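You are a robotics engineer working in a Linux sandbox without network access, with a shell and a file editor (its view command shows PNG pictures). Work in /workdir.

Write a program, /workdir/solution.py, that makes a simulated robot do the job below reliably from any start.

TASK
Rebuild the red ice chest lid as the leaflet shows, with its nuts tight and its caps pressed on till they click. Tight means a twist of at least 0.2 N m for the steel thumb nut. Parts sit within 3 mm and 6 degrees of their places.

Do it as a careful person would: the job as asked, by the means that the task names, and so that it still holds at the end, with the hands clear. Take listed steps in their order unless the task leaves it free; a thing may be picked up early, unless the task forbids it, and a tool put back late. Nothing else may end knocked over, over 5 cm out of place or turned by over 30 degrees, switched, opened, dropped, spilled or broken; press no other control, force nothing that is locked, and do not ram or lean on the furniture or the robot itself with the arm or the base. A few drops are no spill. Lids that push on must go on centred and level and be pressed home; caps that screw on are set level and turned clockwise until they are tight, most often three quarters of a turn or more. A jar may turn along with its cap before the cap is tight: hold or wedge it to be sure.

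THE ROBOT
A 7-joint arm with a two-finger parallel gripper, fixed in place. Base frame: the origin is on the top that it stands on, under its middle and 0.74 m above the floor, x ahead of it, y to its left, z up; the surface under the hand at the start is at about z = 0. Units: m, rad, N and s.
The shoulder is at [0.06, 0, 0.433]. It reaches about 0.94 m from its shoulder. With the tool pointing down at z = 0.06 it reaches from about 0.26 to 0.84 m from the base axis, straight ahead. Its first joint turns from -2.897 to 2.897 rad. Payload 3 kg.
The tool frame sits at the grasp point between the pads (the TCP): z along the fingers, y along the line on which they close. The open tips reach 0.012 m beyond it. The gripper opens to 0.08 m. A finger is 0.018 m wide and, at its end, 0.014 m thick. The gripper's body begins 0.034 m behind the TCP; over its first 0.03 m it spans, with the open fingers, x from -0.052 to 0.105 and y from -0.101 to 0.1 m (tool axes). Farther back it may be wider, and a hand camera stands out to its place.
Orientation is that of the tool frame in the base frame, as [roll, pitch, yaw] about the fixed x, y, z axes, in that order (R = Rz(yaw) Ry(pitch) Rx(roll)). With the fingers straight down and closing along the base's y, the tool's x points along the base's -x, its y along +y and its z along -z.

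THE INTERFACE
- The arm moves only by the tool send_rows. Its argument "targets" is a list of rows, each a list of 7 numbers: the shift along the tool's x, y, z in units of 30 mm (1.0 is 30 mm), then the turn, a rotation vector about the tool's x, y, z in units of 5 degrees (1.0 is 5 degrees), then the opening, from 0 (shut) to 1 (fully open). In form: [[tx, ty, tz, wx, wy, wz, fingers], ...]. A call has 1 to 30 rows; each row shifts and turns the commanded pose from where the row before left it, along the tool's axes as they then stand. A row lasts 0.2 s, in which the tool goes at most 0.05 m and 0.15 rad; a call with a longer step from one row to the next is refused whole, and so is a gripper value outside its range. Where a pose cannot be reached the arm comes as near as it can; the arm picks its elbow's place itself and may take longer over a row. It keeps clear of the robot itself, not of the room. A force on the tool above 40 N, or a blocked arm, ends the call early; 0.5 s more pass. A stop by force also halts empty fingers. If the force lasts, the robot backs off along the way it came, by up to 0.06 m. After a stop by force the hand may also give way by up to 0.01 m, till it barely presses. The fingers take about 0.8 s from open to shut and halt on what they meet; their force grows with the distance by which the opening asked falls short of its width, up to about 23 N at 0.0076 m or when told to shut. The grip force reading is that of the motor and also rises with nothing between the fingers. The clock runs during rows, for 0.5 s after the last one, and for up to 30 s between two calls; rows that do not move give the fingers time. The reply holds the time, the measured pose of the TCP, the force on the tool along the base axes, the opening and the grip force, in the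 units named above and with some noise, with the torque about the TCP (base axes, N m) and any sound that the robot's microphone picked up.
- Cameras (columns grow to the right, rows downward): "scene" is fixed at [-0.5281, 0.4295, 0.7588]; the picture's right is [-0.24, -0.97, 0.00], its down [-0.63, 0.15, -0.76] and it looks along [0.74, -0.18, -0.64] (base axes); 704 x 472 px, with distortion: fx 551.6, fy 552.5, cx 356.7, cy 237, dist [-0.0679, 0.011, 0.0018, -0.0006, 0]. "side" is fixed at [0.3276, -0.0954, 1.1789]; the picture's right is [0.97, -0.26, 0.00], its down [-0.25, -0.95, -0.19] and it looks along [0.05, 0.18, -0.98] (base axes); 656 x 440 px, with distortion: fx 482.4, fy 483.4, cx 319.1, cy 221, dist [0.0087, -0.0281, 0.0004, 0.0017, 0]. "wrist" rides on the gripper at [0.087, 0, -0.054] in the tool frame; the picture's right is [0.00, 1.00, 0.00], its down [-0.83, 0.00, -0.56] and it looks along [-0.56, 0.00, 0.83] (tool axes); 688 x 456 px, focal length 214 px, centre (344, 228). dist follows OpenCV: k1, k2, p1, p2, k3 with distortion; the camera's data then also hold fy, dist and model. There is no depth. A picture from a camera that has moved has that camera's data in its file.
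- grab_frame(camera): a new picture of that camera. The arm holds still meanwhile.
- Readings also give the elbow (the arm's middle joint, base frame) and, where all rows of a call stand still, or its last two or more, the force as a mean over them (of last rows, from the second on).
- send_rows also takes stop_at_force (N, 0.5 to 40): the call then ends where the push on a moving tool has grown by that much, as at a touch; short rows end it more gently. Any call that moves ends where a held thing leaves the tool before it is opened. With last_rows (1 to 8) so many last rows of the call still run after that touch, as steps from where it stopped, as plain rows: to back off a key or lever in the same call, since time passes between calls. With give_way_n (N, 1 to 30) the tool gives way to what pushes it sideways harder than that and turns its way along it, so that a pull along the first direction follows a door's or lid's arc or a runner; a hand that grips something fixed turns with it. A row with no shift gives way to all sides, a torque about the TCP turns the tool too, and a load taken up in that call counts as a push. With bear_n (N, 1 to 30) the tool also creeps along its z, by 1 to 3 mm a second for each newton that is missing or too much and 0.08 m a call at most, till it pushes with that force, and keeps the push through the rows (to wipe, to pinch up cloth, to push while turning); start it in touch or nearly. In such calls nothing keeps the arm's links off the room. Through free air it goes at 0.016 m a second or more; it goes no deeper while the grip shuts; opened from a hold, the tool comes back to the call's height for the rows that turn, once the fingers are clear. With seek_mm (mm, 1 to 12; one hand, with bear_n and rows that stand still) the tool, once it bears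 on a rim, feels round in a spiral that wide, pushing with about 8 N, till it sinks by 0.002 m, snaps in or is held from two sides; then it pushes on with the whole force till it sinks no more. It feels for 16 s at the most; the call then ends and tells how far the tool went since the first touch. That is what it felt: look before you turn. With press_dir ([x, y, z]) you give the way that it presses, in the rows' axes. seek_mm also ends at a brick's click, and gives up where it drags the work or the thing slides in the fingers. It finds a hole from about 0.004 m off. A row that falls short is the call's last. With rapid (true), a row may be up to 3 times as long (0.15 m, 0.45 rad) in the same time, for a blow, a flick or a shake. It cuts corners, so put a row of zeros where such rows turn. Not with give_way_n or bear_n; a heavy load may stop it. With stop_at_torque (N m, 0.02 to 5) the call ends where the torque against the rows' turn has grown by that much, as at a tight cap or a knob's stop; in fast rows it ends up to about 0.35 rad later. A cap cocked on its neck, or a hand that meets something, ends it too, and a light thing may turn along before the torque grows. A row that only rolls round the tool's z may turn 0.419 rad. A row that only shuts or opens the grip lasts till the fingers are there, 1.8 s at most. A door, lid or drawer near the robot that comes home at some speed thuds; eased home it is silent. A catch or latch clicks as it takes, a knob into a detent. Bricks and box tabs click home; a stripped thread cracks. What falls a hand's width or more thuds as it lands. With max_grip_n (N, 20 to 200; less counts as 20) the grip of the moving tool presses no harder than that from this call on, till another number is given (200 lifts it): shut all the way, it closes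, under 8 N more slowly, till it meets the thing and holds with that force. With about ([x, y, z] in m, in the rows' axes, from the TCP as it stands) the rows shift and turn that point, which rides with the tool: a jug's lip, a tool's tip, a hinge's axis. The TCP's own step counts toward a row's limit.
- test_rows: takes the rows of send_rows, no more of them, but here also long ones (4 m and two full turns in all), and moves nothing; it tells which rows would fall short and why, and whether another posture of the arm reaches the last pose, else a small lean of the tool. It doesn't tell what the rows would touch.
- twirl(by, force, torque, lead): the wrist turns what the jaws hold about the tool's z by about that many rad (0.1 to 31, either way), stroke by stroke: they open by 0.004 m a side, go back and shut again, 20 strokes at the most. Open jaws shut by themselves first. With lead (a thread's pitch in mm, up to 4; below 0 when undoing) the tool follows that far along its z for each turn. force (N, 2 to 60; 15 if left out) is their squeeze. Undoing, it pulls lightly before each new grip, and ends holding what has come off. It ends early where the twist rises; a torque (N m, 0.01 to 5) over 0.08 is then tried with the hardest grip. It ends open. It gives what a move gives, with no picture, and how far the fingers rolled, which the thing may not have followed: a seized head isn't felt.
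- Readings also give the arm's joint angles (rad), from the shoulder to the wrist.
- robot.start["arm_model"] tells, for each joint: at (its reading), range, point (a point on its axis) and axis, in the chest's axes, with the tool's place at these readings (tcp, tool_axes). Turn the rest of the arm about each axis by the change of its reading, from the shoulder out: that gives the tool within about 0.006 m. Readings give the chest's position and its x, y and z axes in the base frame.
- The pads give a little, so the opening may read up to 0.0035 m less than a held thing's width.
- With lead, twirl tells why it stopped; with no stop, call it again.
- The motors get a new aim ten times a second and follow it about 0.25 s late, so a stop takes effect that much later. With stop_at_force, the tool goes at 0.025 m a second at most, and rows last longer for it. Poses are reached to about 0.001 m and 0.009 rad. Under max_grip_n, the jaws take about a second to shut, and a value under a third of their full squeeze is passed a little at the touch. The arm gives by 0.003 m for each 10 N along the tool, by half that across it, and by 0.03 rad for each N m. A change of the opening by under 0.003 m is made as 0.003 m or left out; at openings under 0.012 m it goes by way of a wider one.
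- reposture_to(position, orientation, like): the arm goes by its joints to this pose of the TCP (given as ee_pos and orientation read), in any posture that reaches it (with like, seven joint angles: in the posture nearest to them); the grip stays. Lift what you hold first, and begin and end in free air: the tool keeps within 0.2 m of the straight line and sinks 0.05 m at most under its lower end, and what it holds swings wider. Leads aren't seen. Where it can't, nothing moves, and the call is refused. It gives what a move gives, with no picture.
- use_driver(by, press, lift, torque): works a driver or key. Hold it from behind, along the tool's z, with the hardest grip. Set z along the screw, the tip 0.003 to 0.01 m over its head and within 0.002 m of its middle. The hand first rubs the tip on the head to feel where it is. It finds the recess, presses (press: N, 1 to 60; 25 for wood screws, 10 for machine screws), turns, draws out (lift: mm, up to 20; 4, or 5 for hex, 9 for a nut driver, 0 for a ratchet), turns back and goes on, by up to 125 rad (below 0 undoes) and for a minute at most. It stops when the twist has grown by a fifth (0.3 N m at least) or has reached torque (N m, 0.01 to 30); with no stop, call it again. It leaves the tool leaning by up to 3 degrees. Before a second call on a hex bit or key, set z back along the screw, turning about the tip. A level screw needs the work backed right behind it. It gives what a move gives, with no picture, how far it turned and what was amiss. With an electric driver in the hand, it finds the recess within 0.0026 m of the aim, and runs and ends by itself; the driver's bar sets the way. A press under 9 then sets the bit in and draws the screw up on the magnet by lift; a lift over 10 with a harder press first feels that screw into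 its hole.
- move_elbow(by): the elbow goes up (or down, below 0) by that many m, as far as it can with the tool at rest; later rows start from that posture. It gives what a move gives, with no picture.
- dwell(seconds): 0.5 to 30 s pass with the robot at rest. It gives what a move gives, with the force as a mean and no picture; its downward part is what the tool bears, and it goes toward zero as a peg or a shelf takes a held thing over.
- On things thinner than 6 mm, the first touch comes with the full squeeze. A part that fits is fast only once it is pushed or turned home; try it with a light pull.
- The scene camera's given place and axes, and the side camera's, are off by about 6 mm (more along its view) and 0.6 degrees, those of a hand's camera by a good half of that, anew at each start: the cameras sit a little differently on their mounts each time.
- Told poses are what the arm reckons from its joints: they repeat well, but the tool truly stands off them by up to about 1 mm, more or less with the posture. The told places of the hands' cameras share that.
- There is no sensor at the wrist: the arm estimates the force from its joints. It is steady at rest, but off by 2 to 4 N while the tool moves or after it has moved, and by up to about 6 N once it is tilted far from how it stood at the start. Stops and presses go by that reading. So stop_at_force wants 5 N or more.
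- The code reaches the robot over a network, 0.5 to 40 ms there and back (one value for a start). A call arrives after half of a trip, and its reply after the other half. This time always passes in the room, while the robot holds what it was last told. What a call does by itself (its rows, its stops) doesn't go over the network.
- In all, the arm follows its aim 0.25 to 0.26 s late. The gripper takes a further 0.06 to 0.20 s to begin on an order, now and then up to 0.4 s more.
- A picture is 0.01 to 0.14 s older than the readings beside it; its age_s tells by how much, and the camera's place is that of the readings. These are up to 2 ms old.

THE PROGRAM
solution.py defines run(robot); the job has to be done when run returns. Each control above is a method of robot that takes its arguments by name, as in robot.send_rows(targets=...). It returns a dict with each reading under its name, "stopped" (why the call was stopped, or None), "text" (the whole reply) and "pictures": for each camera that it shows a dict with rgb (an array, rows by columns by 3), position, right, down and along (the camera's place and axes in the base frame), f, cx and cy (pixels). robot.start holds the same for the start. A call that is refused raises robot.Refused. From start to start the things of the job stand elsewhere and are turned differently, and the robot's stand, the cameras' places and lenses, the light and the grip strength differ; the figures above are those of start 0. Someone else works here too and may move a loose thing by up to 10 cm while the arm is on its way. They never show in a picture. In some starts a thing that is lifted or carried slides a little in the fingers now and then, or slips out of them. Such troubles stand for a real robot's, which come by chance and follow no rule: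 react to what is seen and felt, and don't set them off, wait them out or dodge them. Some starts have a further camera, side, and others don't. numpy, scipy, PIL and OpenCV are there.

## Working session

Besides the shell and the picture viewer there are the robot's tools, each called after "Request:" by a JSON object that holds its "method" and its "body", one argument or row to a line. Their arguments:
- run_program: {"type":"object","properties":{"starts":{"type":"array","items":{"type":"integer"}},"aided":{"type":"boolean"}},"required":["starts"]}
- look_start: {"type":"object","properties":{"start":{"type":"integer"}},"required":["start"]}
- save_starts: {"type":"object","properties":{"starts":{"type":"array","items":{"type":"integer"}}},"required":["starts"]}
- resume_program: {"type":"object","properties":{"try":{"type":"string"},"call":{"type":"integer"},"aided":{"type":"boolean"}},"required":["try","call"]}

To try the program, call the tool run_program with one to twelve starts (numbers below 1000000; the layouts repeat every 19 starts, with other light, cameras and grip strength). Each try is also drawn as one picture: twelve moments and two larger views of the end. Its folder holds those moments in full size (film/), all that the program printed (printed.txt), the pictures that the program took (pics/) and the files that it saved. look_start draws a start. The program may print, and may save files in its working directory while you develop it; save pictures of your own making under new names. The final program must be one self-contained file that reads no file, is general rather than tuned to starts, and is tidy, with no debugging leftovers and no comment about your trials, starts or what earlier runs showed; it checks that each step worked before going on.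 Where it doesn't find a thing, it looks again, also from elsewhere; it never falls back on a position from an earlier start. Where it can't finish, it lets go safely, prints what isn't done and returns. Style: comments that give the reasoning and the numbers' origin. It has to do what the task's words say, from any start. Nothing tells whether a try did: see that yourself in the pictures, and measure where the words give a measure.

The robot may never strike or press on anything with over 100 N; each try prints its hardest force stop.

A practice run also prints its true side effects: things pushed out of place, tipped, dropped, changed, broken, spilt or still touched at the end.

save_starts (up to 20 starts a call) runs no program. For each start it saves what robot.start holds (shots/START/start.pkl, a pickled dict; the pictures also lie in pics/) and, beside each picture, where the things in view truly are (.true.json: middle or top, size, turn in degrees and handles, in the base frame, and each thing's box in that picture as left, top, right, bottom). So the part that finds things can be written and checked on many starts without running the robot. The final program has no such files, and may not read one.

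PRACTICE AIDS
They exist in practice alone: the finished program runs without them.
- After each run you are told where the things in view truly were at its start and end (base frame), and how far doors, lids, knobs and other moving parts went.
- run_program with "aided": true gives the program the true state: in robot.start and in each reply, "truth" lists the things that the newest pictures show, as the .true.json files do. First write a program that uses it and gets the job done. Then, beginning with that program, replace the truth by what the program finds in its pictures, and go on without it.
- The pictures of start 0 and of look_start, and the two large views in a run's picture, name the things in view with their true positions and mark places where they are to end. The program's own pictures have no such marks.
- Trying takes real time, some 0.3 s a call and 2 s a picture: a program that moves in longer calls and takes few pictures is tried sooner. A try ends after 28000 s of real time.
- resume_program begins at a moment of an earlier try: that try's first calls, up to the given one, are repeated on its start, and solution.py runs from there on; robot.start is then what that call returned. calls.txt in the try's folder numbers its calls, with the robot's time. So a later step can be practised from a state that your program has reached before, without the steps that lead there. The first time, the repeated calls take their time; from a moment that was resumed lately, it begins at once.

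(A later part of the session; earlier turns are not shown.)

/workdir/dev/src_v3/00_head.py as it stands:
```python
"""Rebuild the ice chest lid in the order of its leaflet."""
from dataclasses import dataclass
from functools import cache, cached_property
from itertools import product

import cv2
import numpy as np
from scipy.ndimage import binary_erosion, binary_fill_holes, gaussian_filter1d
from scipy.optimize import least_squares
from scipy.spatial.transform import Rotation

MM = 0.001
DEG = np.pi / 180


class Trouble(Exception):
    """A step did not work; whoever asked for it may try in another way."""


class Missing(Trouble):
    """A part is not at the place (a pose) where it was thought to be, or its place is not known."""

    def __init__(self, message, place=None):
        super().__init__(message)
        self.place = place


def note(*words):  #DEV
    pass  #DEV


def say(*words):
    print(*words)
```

```bash
cd /workdir; cat dev/src/00_head.py dev/src/10_geometry.py dev/src/20_robot.py
```

```text
"""Rebuild the ice chest lid in the order of its leaflet."""
from contextlib import suppress
from dataclasses import dataclass
from functools import cache, cached_property
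from itertools import product

import cv2
import numpy as np
from scipy.ndimage import binary_erosion, binary_fill_holes, gaussian_filter1d
from scipy.optimize import least_squares
from scipy.spatial.transform import Rotation

MM = 0.001
DEG = np.pi / 180


class Trouble(Exception):
    """A step did not work; whoever asked for it may try in another way."""


class Missing(Trouble):
    """A part is not at the place (a pose) where it was thought to be."""

    def __init__(self, message, place):
        super().__init__(message)
        self.place = place


class Blocked(Missing):
    """The hand has no way to get at a part."""


def note(*words):  #DEV
    pass  #DEV


def say(*words):
    print(*words)


# ---------------------------------------------------------------------------
# Geometry. Poses are 4 x 4 matrices, in the base frame unless named otherwise.
# ---------------------------------------------------------------------------

def shift(x=0.0, y=0.0, z=0.0):
    pose = np.eye(4)
    pose[:3, 3] = x, y, z
    return pose


def turn(x=0.0, y=0.0, z=0.0):
    """The turn with this rotation vector."""
    pose = np.eye(4)
    pose[:3, :3] = cv2.Rodrigues(np.array([x, y, z], float))[0]
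    return pose


def level(x, y, yaw, z=0.0):
    return shift(x, y, z) @ turn(z=yaw)


def nudge(six):
    """A small change of pose from three shifts and a rotation vector."""
    return shift(*six[:3]) @ turn(*six[3:6])


def inverse(pose):
    return np.linalg.inv(pose)


def carry(pose, points):
    """Points (n x 3) as one pose or a stack of poses places them."""
    return np.asarray(points, float) @ np.swapaxes(pose[..., :3, :3], -1, -2) + pose[..., None, :3, 3]


def heading(pose):
    return np.arctan2(pose[1, 0], pose[0, 0])


def wrap(angle, period=2 * np.pi):
    return (angle + period / 2) % period - period / 2


def apart(a, b):
    """Distance between two poses as seen from above."""
    return np.linalg.norm(a[:2, 3] - b[:2, 3])


def differ(a, b):
    """How far two poses differ; a turn counts by the way that it makes 0.1 m from its axis."""
    change = inverse(a) @ b
    return np.linalg.norm(change[:3, 3]) + 0.1 * Rotation.from_matrix(change[:3, :3]).magnitude()


def unit(vectors):
    return vectors / (np.linalg.norm(vectors, axis=-1, keepdims=True) + 1e-12)


def lattice(*axes):
    return np.array(list(product(*axes)), float)


class Box:
    """A block from corner `low` to corner `high` in a frame, grown on all sides by `pad`."""

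    def __init__(self, low, high, frame=np.eye(4), pad=0.0):
        low, high = np.array(low, float), np.array(high, float)
        self.frame = frame @ shift(*(low + high) / 2)
        self.half, self.pad = (high - low) / 2, pad

    def local(self, points):
        return (points - self.frame[:3, 3]) @ self.frame[:3, :3]

    def corners(self):
        return carry(self.frame, lattice((-1, 1), (-1, 1), (-1, 1)) * (self.half + self.pad))

    def distance(self, points):
        x, y, z = np.moveaxis(np.abs(self.local(points)) - self.half, -1, 0)
        outside = np.sqrt(np.maximum(x, 0) ** 2 + np.maximum(y, 0) ** 2 + np.maximum(z, 0) ** 2)
        return outside + np.minimum(np.maximum(np.maximum(x, y), z), 0) - self.pad

    def hides(self, eye, points):
        """Whether the block lies between the eye and each point."""
        start = self.local(eye)
        way = self.local(points) - start
        way = np.where(np.abs(way) < 1e-9, 1e-9, way)
        half = self.half + self.pad
        a, b = (-half - start) / way, (half - start) / way
        enter, leave = np.minimum(a, b).max(-1), np.maximum(a, b).min(-1)
        return (enter < leave) & (leave > 0) & (enter < 1)


def clearance(boxes, centres, radii, far=0.025):
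    """The least gap, up to `far`, between the boxes and each set of spheres (centres: sets x spheres x 3).

    To save time the spheres are bunched by the dozen, and bunches that lie far off are skipped.
    """
    bunches = np.minimum(np.arange(-(-len(radii) // 12) * 12), len(radii) - 1).reshape(-1, 12)
    centres = centres[..., bunches, :]
    radii, middles = np.broadcast_to(radii[bunches], centres.shape[:-1]), centres.mean(-2)
    spans = (np.linalg.norm(centres - middles[..., None, :], axis=-1) + radii).max(-1)
    gaps = np.full(spans.shape, far)
    if gaps.size:
        heart = middles.reshape(-1, 3).mean(0)
        extent = (np.linalg.norm(middles - heart, axis=-1) + spans).max()
        for box in [box for box in boxes if box.distance(heart) < extent + far]:
            near = box.distance(middles) - spans < gaps
            gaps[near] = np.minimum(gaps[near], (box.distance(centres[near]) - radii[near]).min(-1))
    return gaps.min(-1)

# ---------------------------------------------------------------------------
# The robot: its shape, its kinematics and its moves.
# ---------------------------------------------------------------------------

DOWN = turn(x=np.pi)   # fingers straight down, the hand camera on the frame's +x side
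TIP = 12 * MM          # the fingertips reach this far beyond the TCP
FINGER = 9 * MM        # half a finger's width
WIDE = 80 * MM         # the full opening
AXIS = np.array([0.06, 0.0])  # where the first joint's axis stands

# The robot's own stand, measured in the fixed cameras' pictures: the plate that overhangs the
# table, the foot under it, the arm's base with its column, and the pole on the plate's corner.
PLATE = Box((-0.2, -0.13, 0.073), (0.15, 0.21, 0.1), pad=3 * MM)
STAND = [PLATE,
         Box((0, 0, -0.1), (0, 0, -0.03), pad=0.115),
         Box((-0.04, -0.02, 0.14), (0.05, 0.02, 0.17), pad=0.07),
         Box((0.06, 0, 0.17), (0.06, 0, 0.44), pad=0.075),
         Box((-0.17, 0.165, 0.1), (-0.17, 0.165, 1.5), pad=0.04)]
TABLE = Box((-2, -2, -1), (2, 2, 0))


def spheres(xs, ys, zs, radius):
    return np.array([(*centre, radius) for centre in product(xs, ys, zs)])


# The hand without its fingers as spheres (x, y, z, radius) in the tool frame: the task's figures,
# refined from side views of the hand, with 2 to 3 mm to spare.
HAND = np.vstack([
    spheres((-0.013, 0.013), np.linspace(-0.094, 0.094, 13), (-0.042,), 0.011),
    spheres((0,), np.linspace(-0.082, 0.082, 9), (-0.06, -0.088), 0.028),
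    spheres((-0.044,), (-0.009, 0.009), (-0.048, -0.068), 0.012),     # box on the hand's back
    spheres((0.092,), (0,), (-0.061,), 0.021),                        # camera
    spheres((0.04, 0.06), (0,), (-0.08,), 0.016),                     # its bracket
    spheres((-0.015, 0.015), (-0.068,), (-0.127,), 0.026),            # guiding grip
    spheres((0,), (0,), (-0.13, -0.17, -0.21, -0.25), 0.049)])        # wrist
NOTHING = np.empty((0, 4))
OUT_OF_REACH = "out of reach"


def hand_spheres(opening):
    """The hand with its fingers, which step 13 mm outward between pad and root."""
    y = opening / 2 + np.array([3, 11]) * MM
    sides = np.r_[y, -y]
    return np.vstack([HAND,
                      spheres((-6 * MM, 6 * MM), sides, (9 * MM, 2 * MM, -5 * MM), 3 * MM),
                      spheres((0,), np.array([-1, 1]) * (opening / 2 + 0.014), (-0.014,), 0.009),
                      spheres((0,), np.array([-1, 1]) * (opening / 2 + 0.019), (-0.027,), 0.011)])


class Kinematics:
    """The arm as robot.start["arm_model"] gives it. All methods take stacks of postures."""

    def __init__(self, start):
        model, chest = start["arm_model"], np.array(start["chest position"])
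        self.home = np.array(model["at"])
        self.low, self.high = np.array(model["range"]).T
        self.points = np.array(model["point"]) + chest
        self.axes = unit(np.array(model["axis"]))
        self.tool = shift(*(np.array(model["tcp"]) + chest))
        self.tool[:3, :3] = Rotation.from_matrix(np.array(model["tool_axes"]).T).as_matrix()
        self.cross = [np.cross(np.eye(3), axis) for axis in self.axes]

    def forward(self, q):
        """Tool poses, and a point on each joint's axis with that axis."""
        pose = np.tile(np.eye(4), (len(q), 1, 1))
        points, axes = np.empty((2, len(q), 7, 3))
        for j, k in enumerate(self.cross):
            axes[:, j] = pose[:, :3, :3] @ self.axes[j]
            points[:, j] = pose[:, :3, :3] @ self.points[j] + pose[:, :3, 3]
            angle = (q[:, j] - self.home[j])[:, None, None]
            pose[:, :3, :3] = pose[:, :3, :3] @ (np.eye(3) + np.sin(angle) * k + (1 - np.cos(angle)) * (k @ k))
            pose[:, :3, 3] = points[:, j] - pose[:, :3, :3] @ self.points[j]
        return pose @ self.tool, points, axes

    def solve(self, goals, q, rounds=40, margin=0.04):
        """Damped least squares from postures q, kept `margin` rad off the joints' ends."""
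        low, high = self.low + margin, self.high - margin
        q = np.clip(q, low, high)
        for _ in range(rounds):
            pose, points, axes = self.forward(q)
            twist = Rotation.from_matrix(goals[:, :3, :3] @ pose[:, :3, :3].swapaxes(1, 2)).as_rotvec()
            error = np.hstack([goals[:, :3, 3] - pose[:, :3, 3], 0.3 * twist])
            jacobian = np.concatenate([np.cross(axes, pose[:, None, :3, 3] - points), 0.3 * axes], -1)
            if np.abs(error).max() < 0.05 * MM:
                break
            for _ in range(2):  # the second pass leaves out the joints that push against their ends
                square = jacobian.swapaxes(1, 2) @ jacobian + 2e-4 * np.eye(6)
                step = (jacobian @ np.linalg.solve(square, error[..., None]))[..., 0]
                stuck = ((q <= low) & (step < 0)) | ((q >= high) & (step > 0))
                jacobian = jacobian * ~stuck[..., None]
            step /= np.maximum(1, np.abs(step).max(1, keepdims=True) / 0.4)
            q = np.clip(q + step, low, high)
        return q, np.abs(error).max(1) < 0.5 * MM

    def seeds(self, goal):
        """Starting postures for a pose: the elbow up, then swung to either side."""
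        azimuth = np.arctan2(goal[1, 3] - AXIS[1], goal[0, 3] - AXIS[0])
        roll = wrap(azimuth - np.arctan2(goal[1, 1], goal[0, 1]) + np.pi / 2 + 0.8) - 0.8
        rows = []
        for swing, wrist in ((0, 0), (0.5, -0.9), (-0.5, 0.9), (0.9, -1.6), (-0.9, 1.6), (0, 1.4), (0, -1.4)):
            rows.append([azimuth - swing, 0.6, swing, 2.4, wrist, 0.5, wrap(roll - 0.7 * wrist + 0.8) - 0.8])
        return np.array(rows)

    def links(self, q):
        """Tool poses, and the arm from elbow to wrist as spheres (centres, radii)."""
        pose, points, axes = self.forward(q)
        elbow, wrist, flange = points[:, 3], points[:, 5], points[:, 6]
        along, bulge = axes[:, 4], axes[:, 5]
        centres = [wrist, (wrist + flange) / 2, wrist + 0.075 * bulge, wrist + 0.07 * bulge - 0.09 * along,
                   wrist + 0.035 * bulge - 0.18 * along, wrist - 0.27 * along, elbow]
        return pose, np.stack(centres, 1), np.array([0.06, 0.05, 0.058, 0.05, 0.055, 0.065, 0.1])


@dataclass(eq=False)
class Way:
    """Tool poses that rows will join, from free air to the work, and the posture at the first."""
    cost: float
    poses: np.ndarray
    posture: np.ndarray
    choice: int = 0   # which of several ends it leads to


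class Arm:
    """Plans and makes moves. `obstacles()` gives the boxes that the arm is to keep off."""

    def __init__(self, robot, obstacles):
        self.robot, self.obstacles = robot, obstacles
        self.kinematics = Kinematics(robot.start)
        self.reading = robot.start
        self.aim = self.pose      # the commanded pose, from which the next row starts
        self.fingers = WIDE       # the commanded opening
        self.load = NOTHING       # spheres round what is held, in the tool frame
        self.vain = []            # poses that the arm failed to get to
        self.snaps = 0            # how many the microphone has picked up

    @property
    def pose(self):
        pose = shift(*self.reading["ee_pos"])
        pose[:3, :3] = Rotation.from_euler("xyz", self.reading["orientation"]).as_matrix()
        return pose

    @property
    def joints(self):
        return np.array(self.reading["joint angles"])

    @property
    def opening(self):
        return self.reading["opening"]

    def told(self, words):
        return words in self.reading["text"]

    @property
    def dropped(self):
        return self.told("left the tool")

    def call(self, control, **arguments):
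        try:
            self.reading = getattr(self.robot, control)(**arguments)
        except self.robot.Refused as refusal:
            raise Trouble(f"{control} was refused: {refusal}") from None
        self.snaps += self.told("snap")
        return self.reading["stopped"]

    # -- planning --

    def hand_gap(self, poses, opening, boxes, load=NOTHING, table=True):
        shape = np.vstack([hand_spheres(opening), load])
        return clearance(boxes + STAND + [TABLE] * table, carry(poses, shape[:, :3]), shape[:, 3])

    def gap(self, q, opening, boxes, load=NOTHING):
        """The least gap between the whole arm, in each posture, and everything else."""
        poses, centres, radii = self.kinematics.links(q)
        return np.minimum(self.hand_gap(poses, opening, boxes, load), clearance(boxes + STAND + [TABLE], centres, radii))

    def postures(self, ways, opening, boxes, load=NOTHING):
        """For each way (poses that rows will join), the best posture at its first pose and its cost.

        The cost is infinite where the arm cannot follow the way clear of the boxes.
        """
        ways = np.array(ways)
        best, cost = np.zeros((len(ways), 7)), np.full(len(ways), np.inf)
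        free = np.flatnonzero((self.hand_gap(ways, opening, boxes, load) > 0).all(1))
        if len(free):
            seeds = np.array([self.kinematics.seeds(ways[i, -1]) for i in free])
            owner, q = np.repeat(free, seeds.shape[1]), seeds.reshape(-1, 7)
            # Solve the last pose first, as it is the tightest, and walk back from there.
            room = np.full(len(q), np.inf)
            for k in reversed(range(ways.shape[1])):
                if len(q):
                    last = k == ways.shape[1] - 1
                    new, good = self.kinematics.solve(ways[owner, k], q, 40 if last else 12)
                    good &= last | (np.abs(new - q).max(1) < 1.2)
                    good[good] = self.gap(new[good], opening, boxes, load) > 0
                    room = np.minimum(room, np.minimum(new - self.kinematics.low, self.kinematics.high - new).min(1))
                    owner, q, room = owner[good], new[good], room[good]
            # An upright elbow and a straight wrist, well off the joints' ends, track rows best.
            # The robot refuses many postures with the elbow far out or the wrist turned over.
            swing, wrist = np.abs(q[:, 2]), np.abs(q[:, 4])
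            price = (0.3 * swing + 0.3 * wrist + 4 * np.maximum(0, 0.2 - room) + 0.05 * np.abs(q - self.joints).sum(1)
                     + 3 * np.maximum(0, swing - 0.9) + 2 * ((wrist > 1.7) & (q[:, 5] < -0.12)))
            for i, posture, amount in zip(owner, q, price):
                if amount < cost[i]:
                    best[i], cost[i] = posture, amount
        for pose in self.vain:
            cost[free] += [3 * any(differ(pose, ways[i, k]) < 0.02 for k in (0, -1)) for i in free]
        return best, cost

    def way_in(self, ends, opening, boxes, load, height, prices=0.0):
        """The cheapest way down to one of the tool poses `ends` from `height` above it, or None.

        It leads straight down if it can. Under the stand's plate it has a level leg from the side,
        on which a long load may also have to swing round.
        """
        ends = np.array(ends)
        costs = self.postures(ends[:, None], opening, boxes)[1] + prices
        usable = [k for k in np.argsort(costs) if np.isfinite(costs[k])]
        legs = [(far, (0,)) for far in (0, 0.04, 0.08, 0.13, 0.2)]
        if np.ptp(load[:, :3], axis=0).max() > 0.2:
            legs += [(far, (-70, -35, 35, 70)) for far in (0.02, 0.06)]
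        for far, swings in legs if usable else ():
            # The leg's heights clear the table, the cleats, small parts, the foam or the studs.
            moves = [(far * np.cos(angle), far * np.sin(angle), low * MM, swing * DEG) for angle, low, swing in
                     product(np.arange(0, 360, 30) * DEG, (5, 14, 22, 35, 46), swings)] if far else [(0, 0, height, 0)]
            options = list(product(usable[:3] if far else usable, moves))
            corners = np.array([((x, y, height, swing), (x, y, low, swing), (0, 0, low, 0), (0, 0, 0, 0))
                                for _, (x, y, low, swing) in options])
            steps = np.linspace(corners[:, :-1], corners[:, 1:], 6, endpoint=False, axis=2).reshape(-1, 18, 4)
            poses = np.repeat(ends[[k for k, _ in options], None], 19, 1)
            poses[:, :18, :3, 3] += steps[..., :3]
            spins = Rotation.from_rotvec(steps.reshape(-1, 4)[:, 3:] * (0, 0, 1)).as_matrix().reshape(-1, 18, 3, 3)
            poses[:, :18, :3, :3] = spins @ poses[:, :18, :3, :3]
            gaps = self.hand_gap(poses[:, 0], opening, boxes, load) - 6 * MM
            for up in (0.025, 0.05):   # its upper end must not lie under the plate
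                gaps[gaps > 0] *= self.hand_gap(shift(z=up) @ poses[gaps > 0, 0], opening, [], load) > 2 * MM
            for k in (12, 6, 9, 3, 11, 10, 8, 7, 5, 4) if far else ():
                gaps[gaps > 0] = np.minimum(gaps[gaps > 0], self.hand_gap(poses[gaps > 0, k], opening, boxes, load))
            free = gaps > 0
            free[free] = self.hand_gap(poses[free, 13:], opening, [], load, table=False).min(1, initial=1) > 0
            order = sorted(np.flatnonzero(free), key=lambda i: -gaps[i])[:30]
            if order:
                postures, totals = self.postures(poses[order][:, (0, 6, 12, 15, 18)], opening, boxes)
                totals += 4 * far + 100 * np.maximum(0, 4 * MM - gaps[order])
                totals += np.broadcast_to(prices, len(ends))[[options[i][0] for i in order]]
                best = totals.argmin()
                if np.isfinite(totals[best]):
                    corners = (0, 6, 12, 18) if far else (0, 18)
                    return Way(totals[best], poses[order[best], corners], postures[best], options[order[best]][0])
        return None

    def rolling_room(self, q, opening, boxes):
        """How far the last joint can turn back and forth from a posture, in steps of 10 degrees."""
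        room = []
        for way in (-1, 1):
            turned = q + way * np.arange(1, 31)[:, None] * np.eye(7)[6] * 10 * DEG
            free = (turned[:, 6] > self.kinematics.low[6] + 0.05) & (turned[:, 6] < self.kinematics.high[6] - 0.05)
            free &= self.hand_gap(self.kinematics.forward(turned)[0], opening, boxes) > 0
            room.append(int(np.argmin(np.append(free, False))))
        return room

    def route(self, goal, margin):
        """Postures that lead to the goal posture by straight joint moves, `margin` off everything; or None."""
        boxes, start = self.obstacles(), self.joints
        ends = np.array([start, goal])
        slack = self.gap(ends, self.opening, boxes, self.load) - 2 * MM

        def free(a, b):
            """The margin shrinks near an end that is itself closer to something."""
            q = np.linspace(a, b, 3 + int(np.abs(b - a).max() / 0.03))
            poses = self.kinematics.forward(q)[0]
            away = np.abs(q[:, None] - ends).max(-1)
            needed = np.minimum(margin, (slack + 0.02 * away).min(1))
            sinks = min(poses[0, 2, 3], poses[-1, 2, 3]) - poses[:, 2, 3].min()
            return sinks < 0.04 and all((self.gap(q[k::4], self.opening, boxes, self.load) >= needed[k::4]).all()
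                                        for k in (2, 0, 1, 3) if k < len(q))

        if free(start, goal):
            return [goal]
        # Otherwise go by postures above and beside the two ends, the nearest that will do.
        moves = [(0, 0, up) for up in (0.03, 0.07, 0.12, 0.2, 0.3)]
        moves += [(far * np.cos(angle), far * np.sin(angle), up) for far, up, angle in
                  product((0.08, 0.18), (0.02, 0.07, 0.18), np.arange(0, 360, 60) * DEG)]
        moves.sort(key=lambda move: np.hypot(*move[:2]) + move[2])

        def onward(path):
            pose = self.kinematics.forward(path[-1][None])[0][0]
            found, good = self.kinematics.solve(np.array([shift(*move) @ pose for move in moves]),
                                                np.tile(path[-1], (len(moves), 1)), 20)
            good &= self.gap(found, self.opening, boxes, self.load) > margin
            return [path + [stop] for stop in found[good] if free(path[-1], stop)]

        sides = [[[end]] + onward([end]) for end in ends]
        for side in sides:   # out of a narrow place it takes two moves
            if 1 < len(side) < 8:
                side += onward(side[-1]) + onward(side[len(side) // 2])
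        for i, j in sorted(product(*map(range, map(len, sides))), key=sum)[1:400]:
            if free(sides[0][i][-1], sides[1][j][-1]):
                return sides[0][i][1:] + sides[1][j][::-1]
        # Last, by an upright posture 0.45 m out and 0.4 m up, where the hand can turn freely.
        for share in (0.5, 0.0, 1.0):
            middle = start + (goal - start) * share
            middle = np.array([middle[0] + middle[2], -0.25, 0, 2.4, 0, 1.0, middle[6] + 0.7 * middle[4]])
            middle = np.clip(middle, self.kinematics.low + 0.1, self.kinematics.high - 0.1)
            out, back = (next((path for path in side if free(path[-1], middle)), None) for side in sides)
            if out and back:
                return out[1:] + [middle] + back[::-1]
        return None

    # -- moving --

    def reposture(self, goal, q):
        stopped = self.call("reposture_to", position=goal[:3, 3].tolist(), like=q.tolist(),
                            orientation=Rotation.from_matrix(goal[:3, :3]).as_euler("xyz").tolist())
        self.aim = self.pose if stopped else goal
        return stopped

    def leg(self, goal, q):
        """One straight joint move.

        reposture_to swings the tool at up to 0.4 m/s, which is too brisk with a part in the hand, and
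        it is refused close to the robot's stand. Rows then trace the same arc, at 0.1 m/s with a load.
        """
        if not len(self.load):
            with suppress(Trouble):
                return self.reposture(goal, q)
        arc = np.linspace(self.joints, q, 2 + int(np.abs(q - self.joints).max() / 0.2))[1:-1]
        stopped = self.move(*self.kinematics.forward(arc)[0], goal, step=0.02 if len(self.load) else 0.04)
        if stopped:
            return self.reposture(goal, q) if stopped == OUT_OF_REACH else stopped
        # Rows leave the elbow to the robot. Small steps bring it to its place and keep the tool still.
        with suppress(Trouble):
            for like in np.linspace(self.joints, q, 1 + int(np.abs(q - self.joints).max() / 0.25))[1:]:
                stopped = stopped or self.reposture(goal, like)
        return stopped

    def travel(self, pose, posture):
        """Go to a pose in free air."""
        try:
            steps, last = [], self.joints
            if not (stops := self.route(posture, 15 * MM) or self.route(posture, 6 * MM)):
                raise Trouble("there is no free way for the arm")
            for stop in stops:
                # Short legs keep the tool near the straight line, as reposture_to demands.
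                legs = 1 + int(np.abs(stop - last)[:4].max() / 1.1)
                steps += list(np.linspace(last, stop, legs + 1)[1:])
                last = stop
            for q, goal in zip(steps, [*self.kinematics.forward(np.array(steps))[0][:-1], pose]):
                if stopped := self.leg(goal, q):
                    raise Trouble(f"the arm was stopped on its way: {stopped}")
        except Trouble:
            if not self.dropped:
                self.vain.append(pose)
            raise

    def row(self, start, goal):
        change = inverse(start) @ goal
        twist = Rotation.from_matrix(change[:3, :3]).as_rotvec()
        return [*(change[:3, 3] / 0.03).tolist(), *(twist / (5 * DEG)).tolist(), self.fingers / WIDE]

    def send(self, poses, **options):
        """Send one row for each pose; gives the reason if the tool did not get to the last."""
        for first in range(0, len(poses), 30):
            some = poses[first:first + 30]
            stopped = self.call("send_rows", targets=list(map(self.row, [self.aim] + some, some)), **options)
            if self.told("row's line"):   # after a touch, the commanded pose is as far along as the tool got
                way = unit(some[-1][:3, 3] - self.aim[:3, 3])
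                self.aim = shift(*way * (way @ (self.pose[:3, 3] - self.aim[:3, 3]))) @ self.aim
            elif stopped or self.told(OUT_OF_REACH):
                self.aim = self.pose
                stopped = stopped or (OUT_OF_REACH if differ(self.pose, some[-1]) > 2 * MM else None)
            else:
                self.aim = some[-1]
            if stopped:
                return stopped
        return None

    def move(self, *goals, step=0.025, **options):
        """Go straight through the poses, `step` m and 0.12 rad a row at most."""
        poses = []
        for start, goal in zip((self.aim,) + goals, goals):
            way = goal[:3, 3] - start[:3, 3]
            twist = Rotation.from_matrix(start[:3, :3].T @ goal[:3, :3]).as_rotvec()
            count = 1 + int(max(np.linalg.norm(way) / step, np.linalg.norm(twist) / 0.12))
            poses += [shift(*way * share) @ start @ turn(*twist * share) for share in np.arange(1, count + 1) / count]
        return self.send(poses, **options)

    def rolling(self, start, angle):
        """Poses that roll the tool about its z; rows that do nothing else may turn 0.419 rad each."""
        count = 1 + int(abs(angle) / 0.4)
        return [start @ turn(z=angle * k / count) for k in range(1, count + 1)]

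    def roll(self, angle, sink=0.0, **options):
        """Go `sink` along the fingers, then roll."""
        start = self.aim @ shift(z=sink)
        return self.send([start] * bool(sink) + self.rolling(start, angle), **options)

    def can_roll(self, angle):
        poses = self.rolling(self.aim, angle)
        rows = list(map(self.row, [self.aim] + poses, poses))
        return "every row is in reach" in self.robot.test_rows(targets=rows)["text"]

    def set_fingers(self, opening, **options):
        self.fingers = float(np.clip(opening, 0, WIDE))
        for _ in range(2):   # a stop by force halts the fingers, but makes the hand give way
            if not self.call("send_rows", targets=[[0] * 6 + [self.fingers / WIDE]], **options):
                break
            self.aim = self.pose
```

```bash
cd /workdir; cat dev/src/30_shapes.py dev/src/40_vision.py
```

```text
# ---------------------------------------------------------------------------
# The things of the job. Sizes are measured in the hand camera's pictures.
# ---------------------------------------------------------------------------

def oblong(left, right, near, far):
    return np.array([(left, near), (right, near), (right, far), (left, far)], float)


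def centred(width, length, x=0.0):
    return oblong(x - width / 2, x + width / 2, -length / 2, length / 2)


def circle(radius, x=0.0, y=0.0, sides=24):
    """A polygon whose sides touch the circle."""
    angles = np.arange(sides) * 2 * np.pi / sides
    return np.c_[np.cos(angles), np.sin(angles)] * radius / np.cos(np.pi / sides) + (x, y)


def along_outline(outline, z, spacing, corner=0.0):
    """Rows of (point, tangent, outward normal) along a counter-clockwise outline, and their sides."""
    rows, sides = [], []
    for side, (a, b) in enumerate(zip(outline, np.roll(outline, -1, 0))):
        length, (tx, ty) = np.linalg.norm(b - a) - 2 * corner, unit(b - a)
        count = max(1, round(length / spacing))
        for place in corner + (np.arange(count) + 0.5) / count * length:
            rows.append([(a[0] + tx * place, a[1] + ty * place, z), (tx, ty, 0), (ty, -tx, 0)])
            sides.append(side)
    return np.array(rows), np.array(sides)


class Solid:
    """A convex outline drawn out from z = low to z = high in a frame."""

    def __init__(self, outline, low, high, frame=np.eye(4), spacing=2 * MM):
        count, up = len(outline), np.array([0, 0, 1.0])
        way = unit(np.roll(outline, -1, 0) - outline)
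        normals = np.vstack([np.c_[way[:, 1], -way[:, 0], np.zeros(count)], -up, up])
        offsets = np.r_[(normals[:count, :2] * outline).sum(1), -low, high]
        rows, faces, creases = [], [], []
        for z, lid in ((low, count), (high, count + 1)):
            rim, sides = along_outline(outline, z, spacing)
            rows += list(rim)
            faces += [(side, lid) for side in sides]
            creases += [True] * len(rim)
        # Upright edges count only where they bound the picture: a drum has no others.
        steps = max(1, round((high - low) / spacing))
        for side, z in product(range(count), low + (np.arange(steps) + 0.5) / steps * (high - low)):
            before = (side - 1) % count
            rows.append([(*outline[side], z), up, unit(normals[side] + normals[before])])
            faces.append((before, side))
            creases.append(False)
        self.rows, self.faces, self.creases = np.array(rows) @ frame[:3, :3].T, np.array(faces), np.array(creases)
        self.rows[:, 0] += frame[:3, 3]
        self.normals = normals @ frame[:3, :3].T
        self.offsets = offsets + self.normals @ frame[:3, 3]
        self.corners = carry(frame, [(*corner, z) for corner in outline for z in (low, high)])

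    def box(self, pose=np.eye(4), pad=0.0):
        return Box(self.corners.min(0), self.corners.max(0), pose, pad)

    def edges(self, eye):
        facing = (self.normals @ eye > self.offsets)[self.faces].sum(1)
        return self.rows[(facing == 1) | ((facing == 2) & self.creases)]

    def covers(self, eye, points):
        """Whether each point lies in this solid, or behind it as seen from the eye."""
        inside = self.offsets + 0.1 * MM - points @ self.normals.T
        rate = (eye - points) @ self.normals.T
        reach = inside / np.where(np.abs(rate) < 1e-12, 1e-12, rate)
        return np.where(rate < 0, reach, 0).max(1).clip(0) < np.where(rate >= 0, reach, 1).min(1)


class Cushion(Solid):
    """A block whose edges are rounded off. Only its outline in a picture is sharp."""

    def __init__(self, width, length, height, rounding=3.6 * MM):
        super().__init__(centred(width, length), 0, height, spacing=3 * MM)
        self.rounding = rounding
        inner = np.array([width, length, height]) / 2 - rounding
        off_corners = (np.abs((self.rows[:, 0] - (0, 0, height / 2)) * self.rows[:, 1]) < inner).all(1)
        self.rows, self.faces = self.rows[off_corners], self.faces[off_corners]
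        self.rows[:, 2] = self.normals[self.faces].sum(1)
        self.rows[:, 0] -= rounding * self.rows[:, 2]

    def edges(self, eye):
        inner_faces = self.normals @ eye > self.offsets - self.rounding
        rows = self.rows[inner_faces[self.faces].sum(1) == 1]
        outward = unit(np.cross(rows[:, 1], rows[:, 0] - eye))
        rows[:, 2] = outward * np.sign((outward * rows[:, 2]).sum(1, keepdims=True))
        rows[:, 0] += self.rounding * rows[:, 2]
        return rows


class Shape:
    """Solids, and marks such as holes on their faces. The origin is on the underside."""

    def __init__(self, solids, marks=()):
        self.solids = solids
        self.marks = np.concatenate([np.empty((0, 3, 3)), *marks])
        self.corners = np.vstack([solid.corners for solid in solids])
        self.middle = (self.corners.min(0) + self.corners.max(0)) / 2
        self.radius, self.height = np.linalg.norm(self.corners[:, :2], axis=1).max(), self.corners[:, 2].max()

    def edges(self, eye):
        """Rows of (point, tangent, outward normal) for all that shows from the eye."""
        rows = []
        for own, shown in [(None, self.marks)] + [(solid, solid.edges(eye)) for solid in self.solids]:
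            for solid in self.solids:
                if solid is not own:
                    shown = shown[~solid.covers(eye, shown[:, 0])]
            rows.append(shown)
        return np.concatenate(rows)

    @cached_property
    def spheres(self):
        """Rows of (x, y, z, radius) that line the underside and each solid's edges, 16 mm apart at most."""
        rows = []
        for box in (solid.box() for solid in self.solids):
            inner = np.maximum(box.half - 3.5 * MM, 0)
            centres = lattice(*[np.linspace(-half, half, 1 + int(np.ceil(half / 0.008))) for half in inner])
            on_edge, centres = (np.abs(centres) == inner).sum(1) > 1, carry(box.frame, centres)
            rows += [(*centre, 4 * MM) for centre in centres[on_edge | (centres[:, 2] < 5 * MM)]]
        return np.array(sorted(rows, key=lambda row: (row[0] // 0.04, row[1])))


def holes(length, *circles):
    """Both mouths of holes (radius, x, y) that run up from the underside, just off the faces."""
    return [along_outline(circle(*(np.array(hole) * MM), sides=12), z * MM, 1)[0]
            for hole, z in product(circles, (-0.2, length + 0.2))]


def block(left, right, near, far, low, high, spacing=2):
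    return Solid(oblong(left, right, near, far) * MM, low * MM, high * MM, spacing=spacing * MM)


def drum(radius, low, high, frame=np.eye(4)):
    return Solid(circle(radius * MM), low * MM, high * MM, frame)


# The shell's frame: on the table under its middle, x along it and y toward its hinge side.
DECK = 26 * MM
POCKET_FLOOR = 8 * MM
STUD_TOP = 43 * MM
POCKETS = [(-88.5 * MM, 92 * MM), (-29.5 * MM, 66 * MM), (29.5 * MM, 66 * MM), (88.5 * MM, 92 * MM)]  # x, length
POCKET_WIDTH = 43 * MM
STUDS = np.array([(-85, 77), (85, 77), (0, -77)]) * MM
POSTS = lattice((-129, 129), (-32, 32)) * MM
RIM = along_outline(centred(292 * MM, 192 * MM), DECK, 6 * MM, corner=15 * MM)[0]
POCKET_RIMS = [along_outline(centred(POCKET_WIDTH, length, x), DECK, 6 * MM, corner=4 * MM)[0] * [[1], [1], [-1]]
               for x, length in POCKETS]
SHELL_SIZE = np.array([148 * MM, 98 * MM, DECK])

KNUCKLE = shift(0, 25 * MM, 6 * MM) @ turn(y=np.pi / 2)
MOUNTING_HOLES = holes(8, (3.85, 0, 0), (2.9, -18, 0), (2.9, 18, 0))
SHAPES = {
    "long foam": Shape([Cushion(41.4 * MM, 90.4 * MM, 30.5 * MM)]),
    "short foam": Shape([Cushion(41.4 * MM, 64.4 * MM, 30.5 * MM)]),
    "hinge": Shape([block(-25, 25, -13, 20, 0, 8), drum(6, -25, -11.5, KNUCKLE), drum(6, 11.5, 25, KNUCKLE)],
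                   MOUNTING_HOLES),
    "latch": Shape([block(-26, 26, -24, 13, 0, 8), block(-12.5, 12.5, -29, -24, 0, 10),
                    block(-12.5, 12.5, -35, -24, 10, 15)], MOUNTING_HOLES),
    "nut": Shape([drum(12.1, 8, 18), drum(8, 0, 8)], holes(18, (3.2, 0, 0))),
    "liner": Shape([block(-141, 141, -47, 47, 0, 4, 6), block(-115.5, 115.5, -52.7, 52.7, 0, 14.6, 6),
                    block(-35, 35, -8.7, 8.7, 14.6, 31, 4)], holes(4, *[(3.8, *post / MM) for post in POSTS])),
    "cap": Shape([drum(8.75, 0, 17)]),
    # For carrying: the bare shell, built round its two middle pockets, and the finished lid.
    "shell": Shape([block(-148, 148, 33, 98, 0, 26), block(-148, 148, -98, -33, 0, 26), block(-8, 8, -33, 33, 0, 26),
                    block(-148, -51, -33, 33, 0, 26), block(51, 148, -33, 33, 0, 26)]
                   + [block(x - 3, x + 3, y - 3, y + 3, 26, 43) for x, y in np.vstack([STUDS, POSTS]) / MM]),
    "lid": Shape([block(-148, 148, -98, 98, 0, 26), block(-141, 141, -53, 53, 26, 41), block(-35, 35, -8.7, 8.7, 41, 57),
                  block(-110, 110, 64, 108, 26, 38), block(-26, 26, -112, -64, 26, 41)]
                 + [block(x - 12, x + 12, y - 12, y + 12, 34, 52) for x, y in STUDS / MM]
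                 + [block(x - 9, x + 9, y - 9, y + 9, 30, 47) for x, y in POSTS / MM]),
}
WHOLE = ("shell", "lid")
NEEDED = {"long foam": 2, "short foam": 2, "hinge": 2, "latch": 1, "nut": 3, "liner": 1, "cap": 4}
# Kinds that may be taken for each other from afar, the large ones first.
RIVALS = (("liner",), ("long foam", "short foam"), ("hinge", "latch"), ("nut", "cap"))
# The turn after which a part looks the same.
PERIOD = {"long foam": np.pi, "short foam": np.pi, "hinge": 2 * np.pi, "latch": 2 * np.pi, "liner": np.pi,
          "nut": 0, "cap": 0, "shell": 2 * np.pi, "lid": 2 * np.pi}
# The heights at which a part shows its footprint. Steel sides mirror the wood: only tops count.
LEVELS = {"long foam": (0.003, 0.029), "short foam": (0.003, 0.029), "hinge": (0.002, 0.008), "latch": (0.008,),
          "liner": (0.001, 0.014), "nut": (0.018,), "cap": (0.004, 0.017)}


@dataclass(eq=False)
class Part:
    kind: str
    pose: np.ndarray
    merit: float = 0.0   # how well it matched its pattern from afar; 1 once it was checked from close by

    @property
    def shape(self):
        return SHAPES[self.kind]

    @property
    def middle(self):
        return carry(self.pose, [self.shape.middle])[0]

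    @property
    def awry(self):
        """Whether it lies otherwise than flat on the table."""
        return self.kind not in WHOLE and (self.pose[2, 2] < 0.999 or self.pose[2, 3] > 1 * MM)

    @property
    def spheres(self):
        return np.c_[carry(self.pose, self.shape.spheres[:, :3]), self.shape.spheres[:, 3]]

    def box(self, pad=0.0):
        return Box(self.shape.corners.min(0), self.shape.corners.max(0), self.pose, pad)

    def boxes(self, pad=0.0):
        return [solid.box(self.pose, pad) for solid in self.shape.solids]

    def within(self, frame):
        """The same part, given that its pose is one in this frame."""
        return Part(self.kind, frame @ self.pose, self.merit)

# ---------------------------------------------------------------------------
# Seeing: pictures, and the fit of a shape's edges to them.
# ---------------------------------------------------------------------------

class Camera:
    """A lens at a pose whose axes are the picture's right, its down and the line of sight."""

    def __init__(self, picture):
        self.pose = shift(*picture["position"])
        axes = np.stack([picture["right"], picture["down"], picture["along"]], 1)
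        self.pose[:3, :3] = Rotation.from_matrix(axes).as_matrix()
        self.focal = np.array([picture["f"], picture.get("fy", picture["f"])], float)
        self.centre = np.array([picture["cx"], picture["cy"]], float)
        self.dist = np.array(picture.get("dist", np.zeros(5)), float)
        self.size = np.array(picture["rgb"].shape[1::-1])

    @property
    def eye(self):
        return self.pose[:3, 3]

    def project(self, points, pose=None):
        """Pixels of points; those behind the lens or far off its axis land outside the picture."""
        pose = self.pose if pose is None else pose
        local = (points - pose[:3, 3]) @ pose[:3, :3]
        flat = local[..., :2] / np.maximum(local[..., 2:], 1e-4)
        if self.dist.any():
            (k1, k2, p1, p2, k3), x, y = self.dist, flat[..., 0], flat[..., 1]
            r2 = np.minimum(x * x + y * y, 4.0)
            radial = 1 + r2 * (k1 + r2 * (k2 + r2 * k3))
            flat = np.stack([x * radial + 2 * p1 * x * y + p2 * (r2 + 2 * x * x),
                             y * radial + 2 * p2 * x * y + p1 * (r2 + 2 * y * y)], -1)
        return np.clip(flat * self.focal + self.centre, -3000, 3000)

    def meets(self, pixels, z):
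        """Where the pixels' rays meet the level z; far away if they point upward."""
        flat = cv2.undistortPoints(((pixels - self.centre) / self.focal).reshape(-1, 1, 2), np.eye(3), self.dist)
        rays = np.c_[flat[:, 0], np.ones(len(flat))].reshape(*pixels.shape[:-1], 3) @ self.pose[:3, :3].T
        return self.eye + rays * (z - self.eye[2]) / np.minimum(rays[..., 2:], -1e-3)


def sample(image, pixels, outside=0):
    """An image's values at pixels given as rows x columns x 2."""
    return cv2.remap(image, pixels.astype(np.float32), None, cv2.INTER_LINEAR, borderValue=[outside] * 3)


def paint(mask, pixels, value):
    """Fill the convex hull of the pixels, to a sixteenth of a pixel."""
    cv2.fillConvexPoly(mask, cv2.convexHull(np.rint(pixels * 16).astype(np.int32)), value, shift=4)


def past_hand(camera, opening):
    """The mask of pixels that look past the hand; `camera` stands in the tool frame.

    The outlines are those of the fingers and of the body's lower edge, 2 mm larger all round.
    """
    mask = np.ones(camera.size[::-1], np.uint8)
    for side in (-1, 1):
        pad = lattice((-11, 11), (-2, 16), (14, -8))
        root = np.vstack([pad[pad[:, 2] < 0], lattice((-14, 14), (0, 30), (-36,))])
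        for corners in (pad, root):
            paint(mask, camera.project((corners * MM + (0, opening / 2, 0)) * (1, side, 1)), 0)
    mask[int(camera.project(np.array([22 * MM, 0, -32 * MM]))[1]):] = 0
    return mask


class View(Camera):
    """A picture with its camera. `clear` marks the pixels that may be used, `screens` what is held.

    `doubt` is how far off it may show a place: 6 mm and 0.6 degrees at a metre, if uncalibrated.
    """

    def __init__(self, picture, mount=np.eye(4), clear=None, doubt=0.017, screens=()):
        super().__init__(picture)
        self.told, self.doubt, self.screens = self.pose, doubt, screens
        self.pose = self.told @ mount
        self.tool = self.posture = None   # of the arm, where it took the picture on purpose
        self.rgb = picture["rgb"].astype(np.float32)
        self.clear = np.ones(self.rgb.shape[:2], np.uint8) if clear is None else clear

    def shows(self, points, boxes=(), border=3):
        """Whether each point is in the picture, neither behind the hand nor behind a box."""
        clear = cv2.erode(self.clear, np.ones((2 * border + 1,) * 2, np.uint8), borderValue=0)
        shown = sample(clear, self.project(points)[None])[0] > 0
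        for box in (*boxes, *self.screens):
            shown &= ~box.hides(self.eye, points)
        return shown

    def table_mask(self, screens):
        """The usable pixels whose rays reach the table's level without meeting a box."""
        columns, rows = np.meshgrid(*[np.arange(2, size, 4) for size in self.size])
        ground = self.meets(np.stack([columns, rows], -1), 0)
        hidden = np.any([box.hides(self.eye, ground) for box in (*screens, *self.screens)], 0).astype(np.uint8)
        return self.clear * (cv2.resize(hidden * 255, tuple(self.size.tolist())) < 40)

    @cached_property
    def tones(self):
        return np.log(cv2.GaussianBlur(self.rgb, (0, 0), 0.7) + 3)

    @property
    def redness(self):
        """About 0.7 on the wooden table, lit or shaded, and 0.1 on the parts."""
        return self.tones[..., 0] - self.tones[..., 1]

    @property
    def blueness(self):
        return self.tones[..., 2] - self.tones[..., 0]


class EdgeFit:
    """Moves a pose until the edges of a shape lie on edges in the pictures.

    `edges(view, pose)` gives rows of (point, tangent, outward normal) in the thing's own frame.
    `spread` tells for each of the six ways to move (about `pivot`) how far off the pose may be.
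    With `bright`, the thing is known to be brighter than what lies outward of its edges.
    """

    STEP = 0.25  # pixels between the samples across an edge

    def __init__(self, views, edges, pose, spread, bright=False, pivot=None):
        self.views, self.edges, self.bright = views, edges, bright
        self.free = np.flatnonzero(spread)
        self.spread = np.array(spread, float)[self.free]
        self.pivot = pose if pivot is None else pivot
        self.rest = inverse(self.pivot) @ pose
        self.change = np.zeros(len(self.free))   # in units of the spread
        self.support, self.count, self.matches = 0.0, 0, []
        self.doubt = self.spread.copy()
        self.search()
        for _ in range(3):
            self.refine()
        self.pose = self.moved(self.change)

    def moved(self, change):
        six = np.zeros(6)
        six[self.free] = change * self.spread
        return self.pivot @ nudge(six) @ self.rest

    def linearise(self, view):
        """Edge points, their pixels and normals there, and how the free moves shift them."""
        pose = self.moved(self.change)
        rows = self.edges(view, pose)
        points = rows[:, 0]
        pixels = view.project(carry(pose, points))
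        along, outward = (view.project(carry(pose, points + rows[:, k] * 0.2 * MM)) - pixels for k in (1, 2))
        normals = unit(along[:, ::-1] * (1, -1))
        normals *= np.where((normals * outward).sum(1) < 0, -1, 1)[:, None]
        shifts = [((view.project(carry(self.moved(self.change + 0.01 * way), points)) - pixels) * normals).sum(1)
                  for way in np.eye(len(self.free))]
        return points, pixels, normals, np.stack(shifts, 1) / 0.01

    def strengths(self, view, pixels, normals, reach):
        """How clear an edge is (0 to 1) at each offset, up to `reach` pixels, along each normal."""
        offsets = np.arange(-reach - 2, reach + 2.01, self.STEP)
        line = pixels[:, None] + offsets[:, None] * normals[:, None]
        along = (normals[:, ::-1] * (1, -1))[:, None]
        profile = sum(sample(view.rgb, line + k * along) for k in (-1.5, -0.5, 0.5, 1.5)) / 4
        slope = gaussian_filter1d(profile, 0.6 / self.STEP, axis=1, order=1) / self.STEP
        slope = np.maximum(-slope[..., 1], 0) * 1.7 if self.bright else np.linalg.norm(slope, axis=-1)
        cut = int(2 / self.STEP)
        # Grain and wood texture give 2 to 4 grey levels a pixel, a part's outline 10 and more.
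        return (slope / (slope + 10))[:, cut:-cut]

    def search(self):
        """Try a grid over the three freest moves, so that the fit starts on the right edges."""
        found = [(view, *self.linearise(view)[1:]) for view in self.views]
        found = [item for item in found if len(item[1])]
        if not found:
            return
        effect = np.percentile(np.abs(np.vstack([item[3] for item in found])), 90, axis=0)
        counts = np.where(effect >= np.sort(effect)[-3:][0], np.clip(np.ceil(effect), 1, 10), 0).astype(int)
        grid = lattice(*[np.arange(-count, count + 1) / max(count, 1) for count in counts])
        blur = max(0.5, (effect / np.maximum(counts, 1))[counts > 0].max() / 2)
        score = np.zeros(len(grid))
        for view, pixels, normals, shifts in found:
            reach = int(min(effect.sum() + 3, 60))
            strength = gaussian_filter1d(self.strengths(view, pixels, normals, reach), blur / self.STEP, axis=1)
            index = np.rint((grid @ shifts.T + reach) / self.STEP).astype(int).clip(0, strength.shape[1] - 1)
            score += strength[np.arange(len(pixels)), index].sum(1)
        self.change = grid[np.argmax(score * (1 - 0.02 * (grid ** 2).sum(1)))]

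    def refine(self, reach=2):
        """Match each point with the clearest edge near it and solve for the least robust error."""
        self.matches, parts = [], []
        for view in self.views:
            points, pixels, normals, shifts = self.linearise(view)
            if not len(points):
                continue
            strength = self.strengths(view, pixels, normals, reach)
            peak, rows = strength[:, 1:-1].argmax(1) + 1, np.arange(len(points))
            before, best, after = (strength[rows, peak + k] for k in (-1, 0, 1))
            weight = np.where((best >= before) & (best >= after) & (best > 0.2), best, 0)
            between = np.clip(0.5 * (before - after) / np.minimum(before - 2 * best + after, -1e-9), -1, 1)
            offsets = (peak + between) * self.STEP - reach
            parts.append((shifts, offsets, weight))
            good = weight > 0
            self.matches.append((view, points[good], (pixels + offsets[:, None] * normals)[good], normals[good]))
        if not parts:
            self.support, self.count = 0.0, 0
            return
        shifts, offsets, weight = (np.concatenate(column) for column in zip(*parts))
        step = np.zeros(len(self.free))
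        for _ in range(6):
            trust = weight / (1 + ((offsets - shifts @ step) / 0.6) ** 2)
            normal = shifts.T @ (shifts * trust[:, None]) + np.eye(len(step))
            step = np.linalg.solve(normal, shifts.T @ (trust * offsets) - self.change)
        self.change = self.change + step
        self.doubt = np.sqrt(np.diag(np.linalg.inv(normal))) * self.spread
        self.count = int(((weight > 0) & (np.abs(offsets - shifts @ step) < 0.8)).sum())
        self.support = self.count / len(offsets)


def calibrate(matches, mount, shell):
    """The hand camera's true place on its mount, and the shell's pose, from matched edges.

    Views from several sides part the two; the deck's known height fixes the scale.
    """
    def errors(x):
        moved, pose = nudge(x[:6] * MM), shell @ level(*x[6:] * MM)
        misses = [((view.project(carry(pose, points), view.told @ moved) - pixels) * normals).sum(1)
                  for view, points, pixels, normals in matches]
        return np.concatenate(misses + [x[:3] / 8, x[3:6] / 12])  # twice the mount's stated errors

    first = np.r_[mount[:3, 3], Rotation.from_matrix(mount[:3, :3]).as_rotvec(), 0, 0, 0] / MM
    x = least_squares(errors, first, loss="soft_l1", f_scale=0.3, diff_step=None, max_nfev=25).x
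    return nudge(x[:6] * MM), shell @ level(*x[6:] * MM)


def contrast(image):
    """Local contrast, clipped so that no one bright thing outweighs a pattern."""
    return np.clip(image - cv2.GaussianBlur(image, (0, 0), 5), -0.15, 0.15)


def shell_guesses(views, cell=4 * MM):
    """Likely poses of the shell, the best first: its pale deck and darker pockets seen from above."""
    xs = np.arange(-0.9, 0.9, cell)
    ground = np.stack([*np.meshgrid(xs, xs), np.full((len(xs),) * 2, DECK)], -1)
    maps = []
    for view in views:
        pixels = view.project(ground)
        seen = cv2.erode(sample(view.clear, pixels), np.ones((9, 9), np.uint8))
        maps.append(contrast(np.log(sample(view.rgb, pixels)[..., 1] + 4)) * seen)
    u, v = np.meshgrid(*[np.arange(-0.2, 0.2 + cell / 2, cell)] * 2)
    found = []
    for yaw in np.arange(0, 180, 3) * DEG:
        x, y = np.abs(u * np.cos(yaw) + v * np.sin(yaw)), np.abs(v * np.cos(yaw) - u * np.sin(yaw))
        pattern = ((x < SHELL_SIZE[0]) & (y < SHELL_SIZE[1])).astype(np.float32)
        for middle, length in POCKETS:
            pattern[(np.abs(x - middle) < POCKET_WIDTH / 2) & (y < length / 2)] = 0.6
        pattern = contrast(pattern)
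        score = sum(np.maximum(cv2.filter2D(image, -1, pattern), 0) for image in maps) / (pattern ** 2).sum()
        for _ in range(3):
            _, best, _, (column, row) = cv2.minMaxLoc(score)
            found.append((best, level(xs[column], xs[row], yaw)))
            cv2.circle(score, (column, row), 12, 0, -1)
    guesses = []
    for _, pose in sorted(found, key=lambda item: -item[0]):
        if all(apart(pose, other) > 0.05 for other in guesses):
            guesses.append(pose)
    return guesses
```

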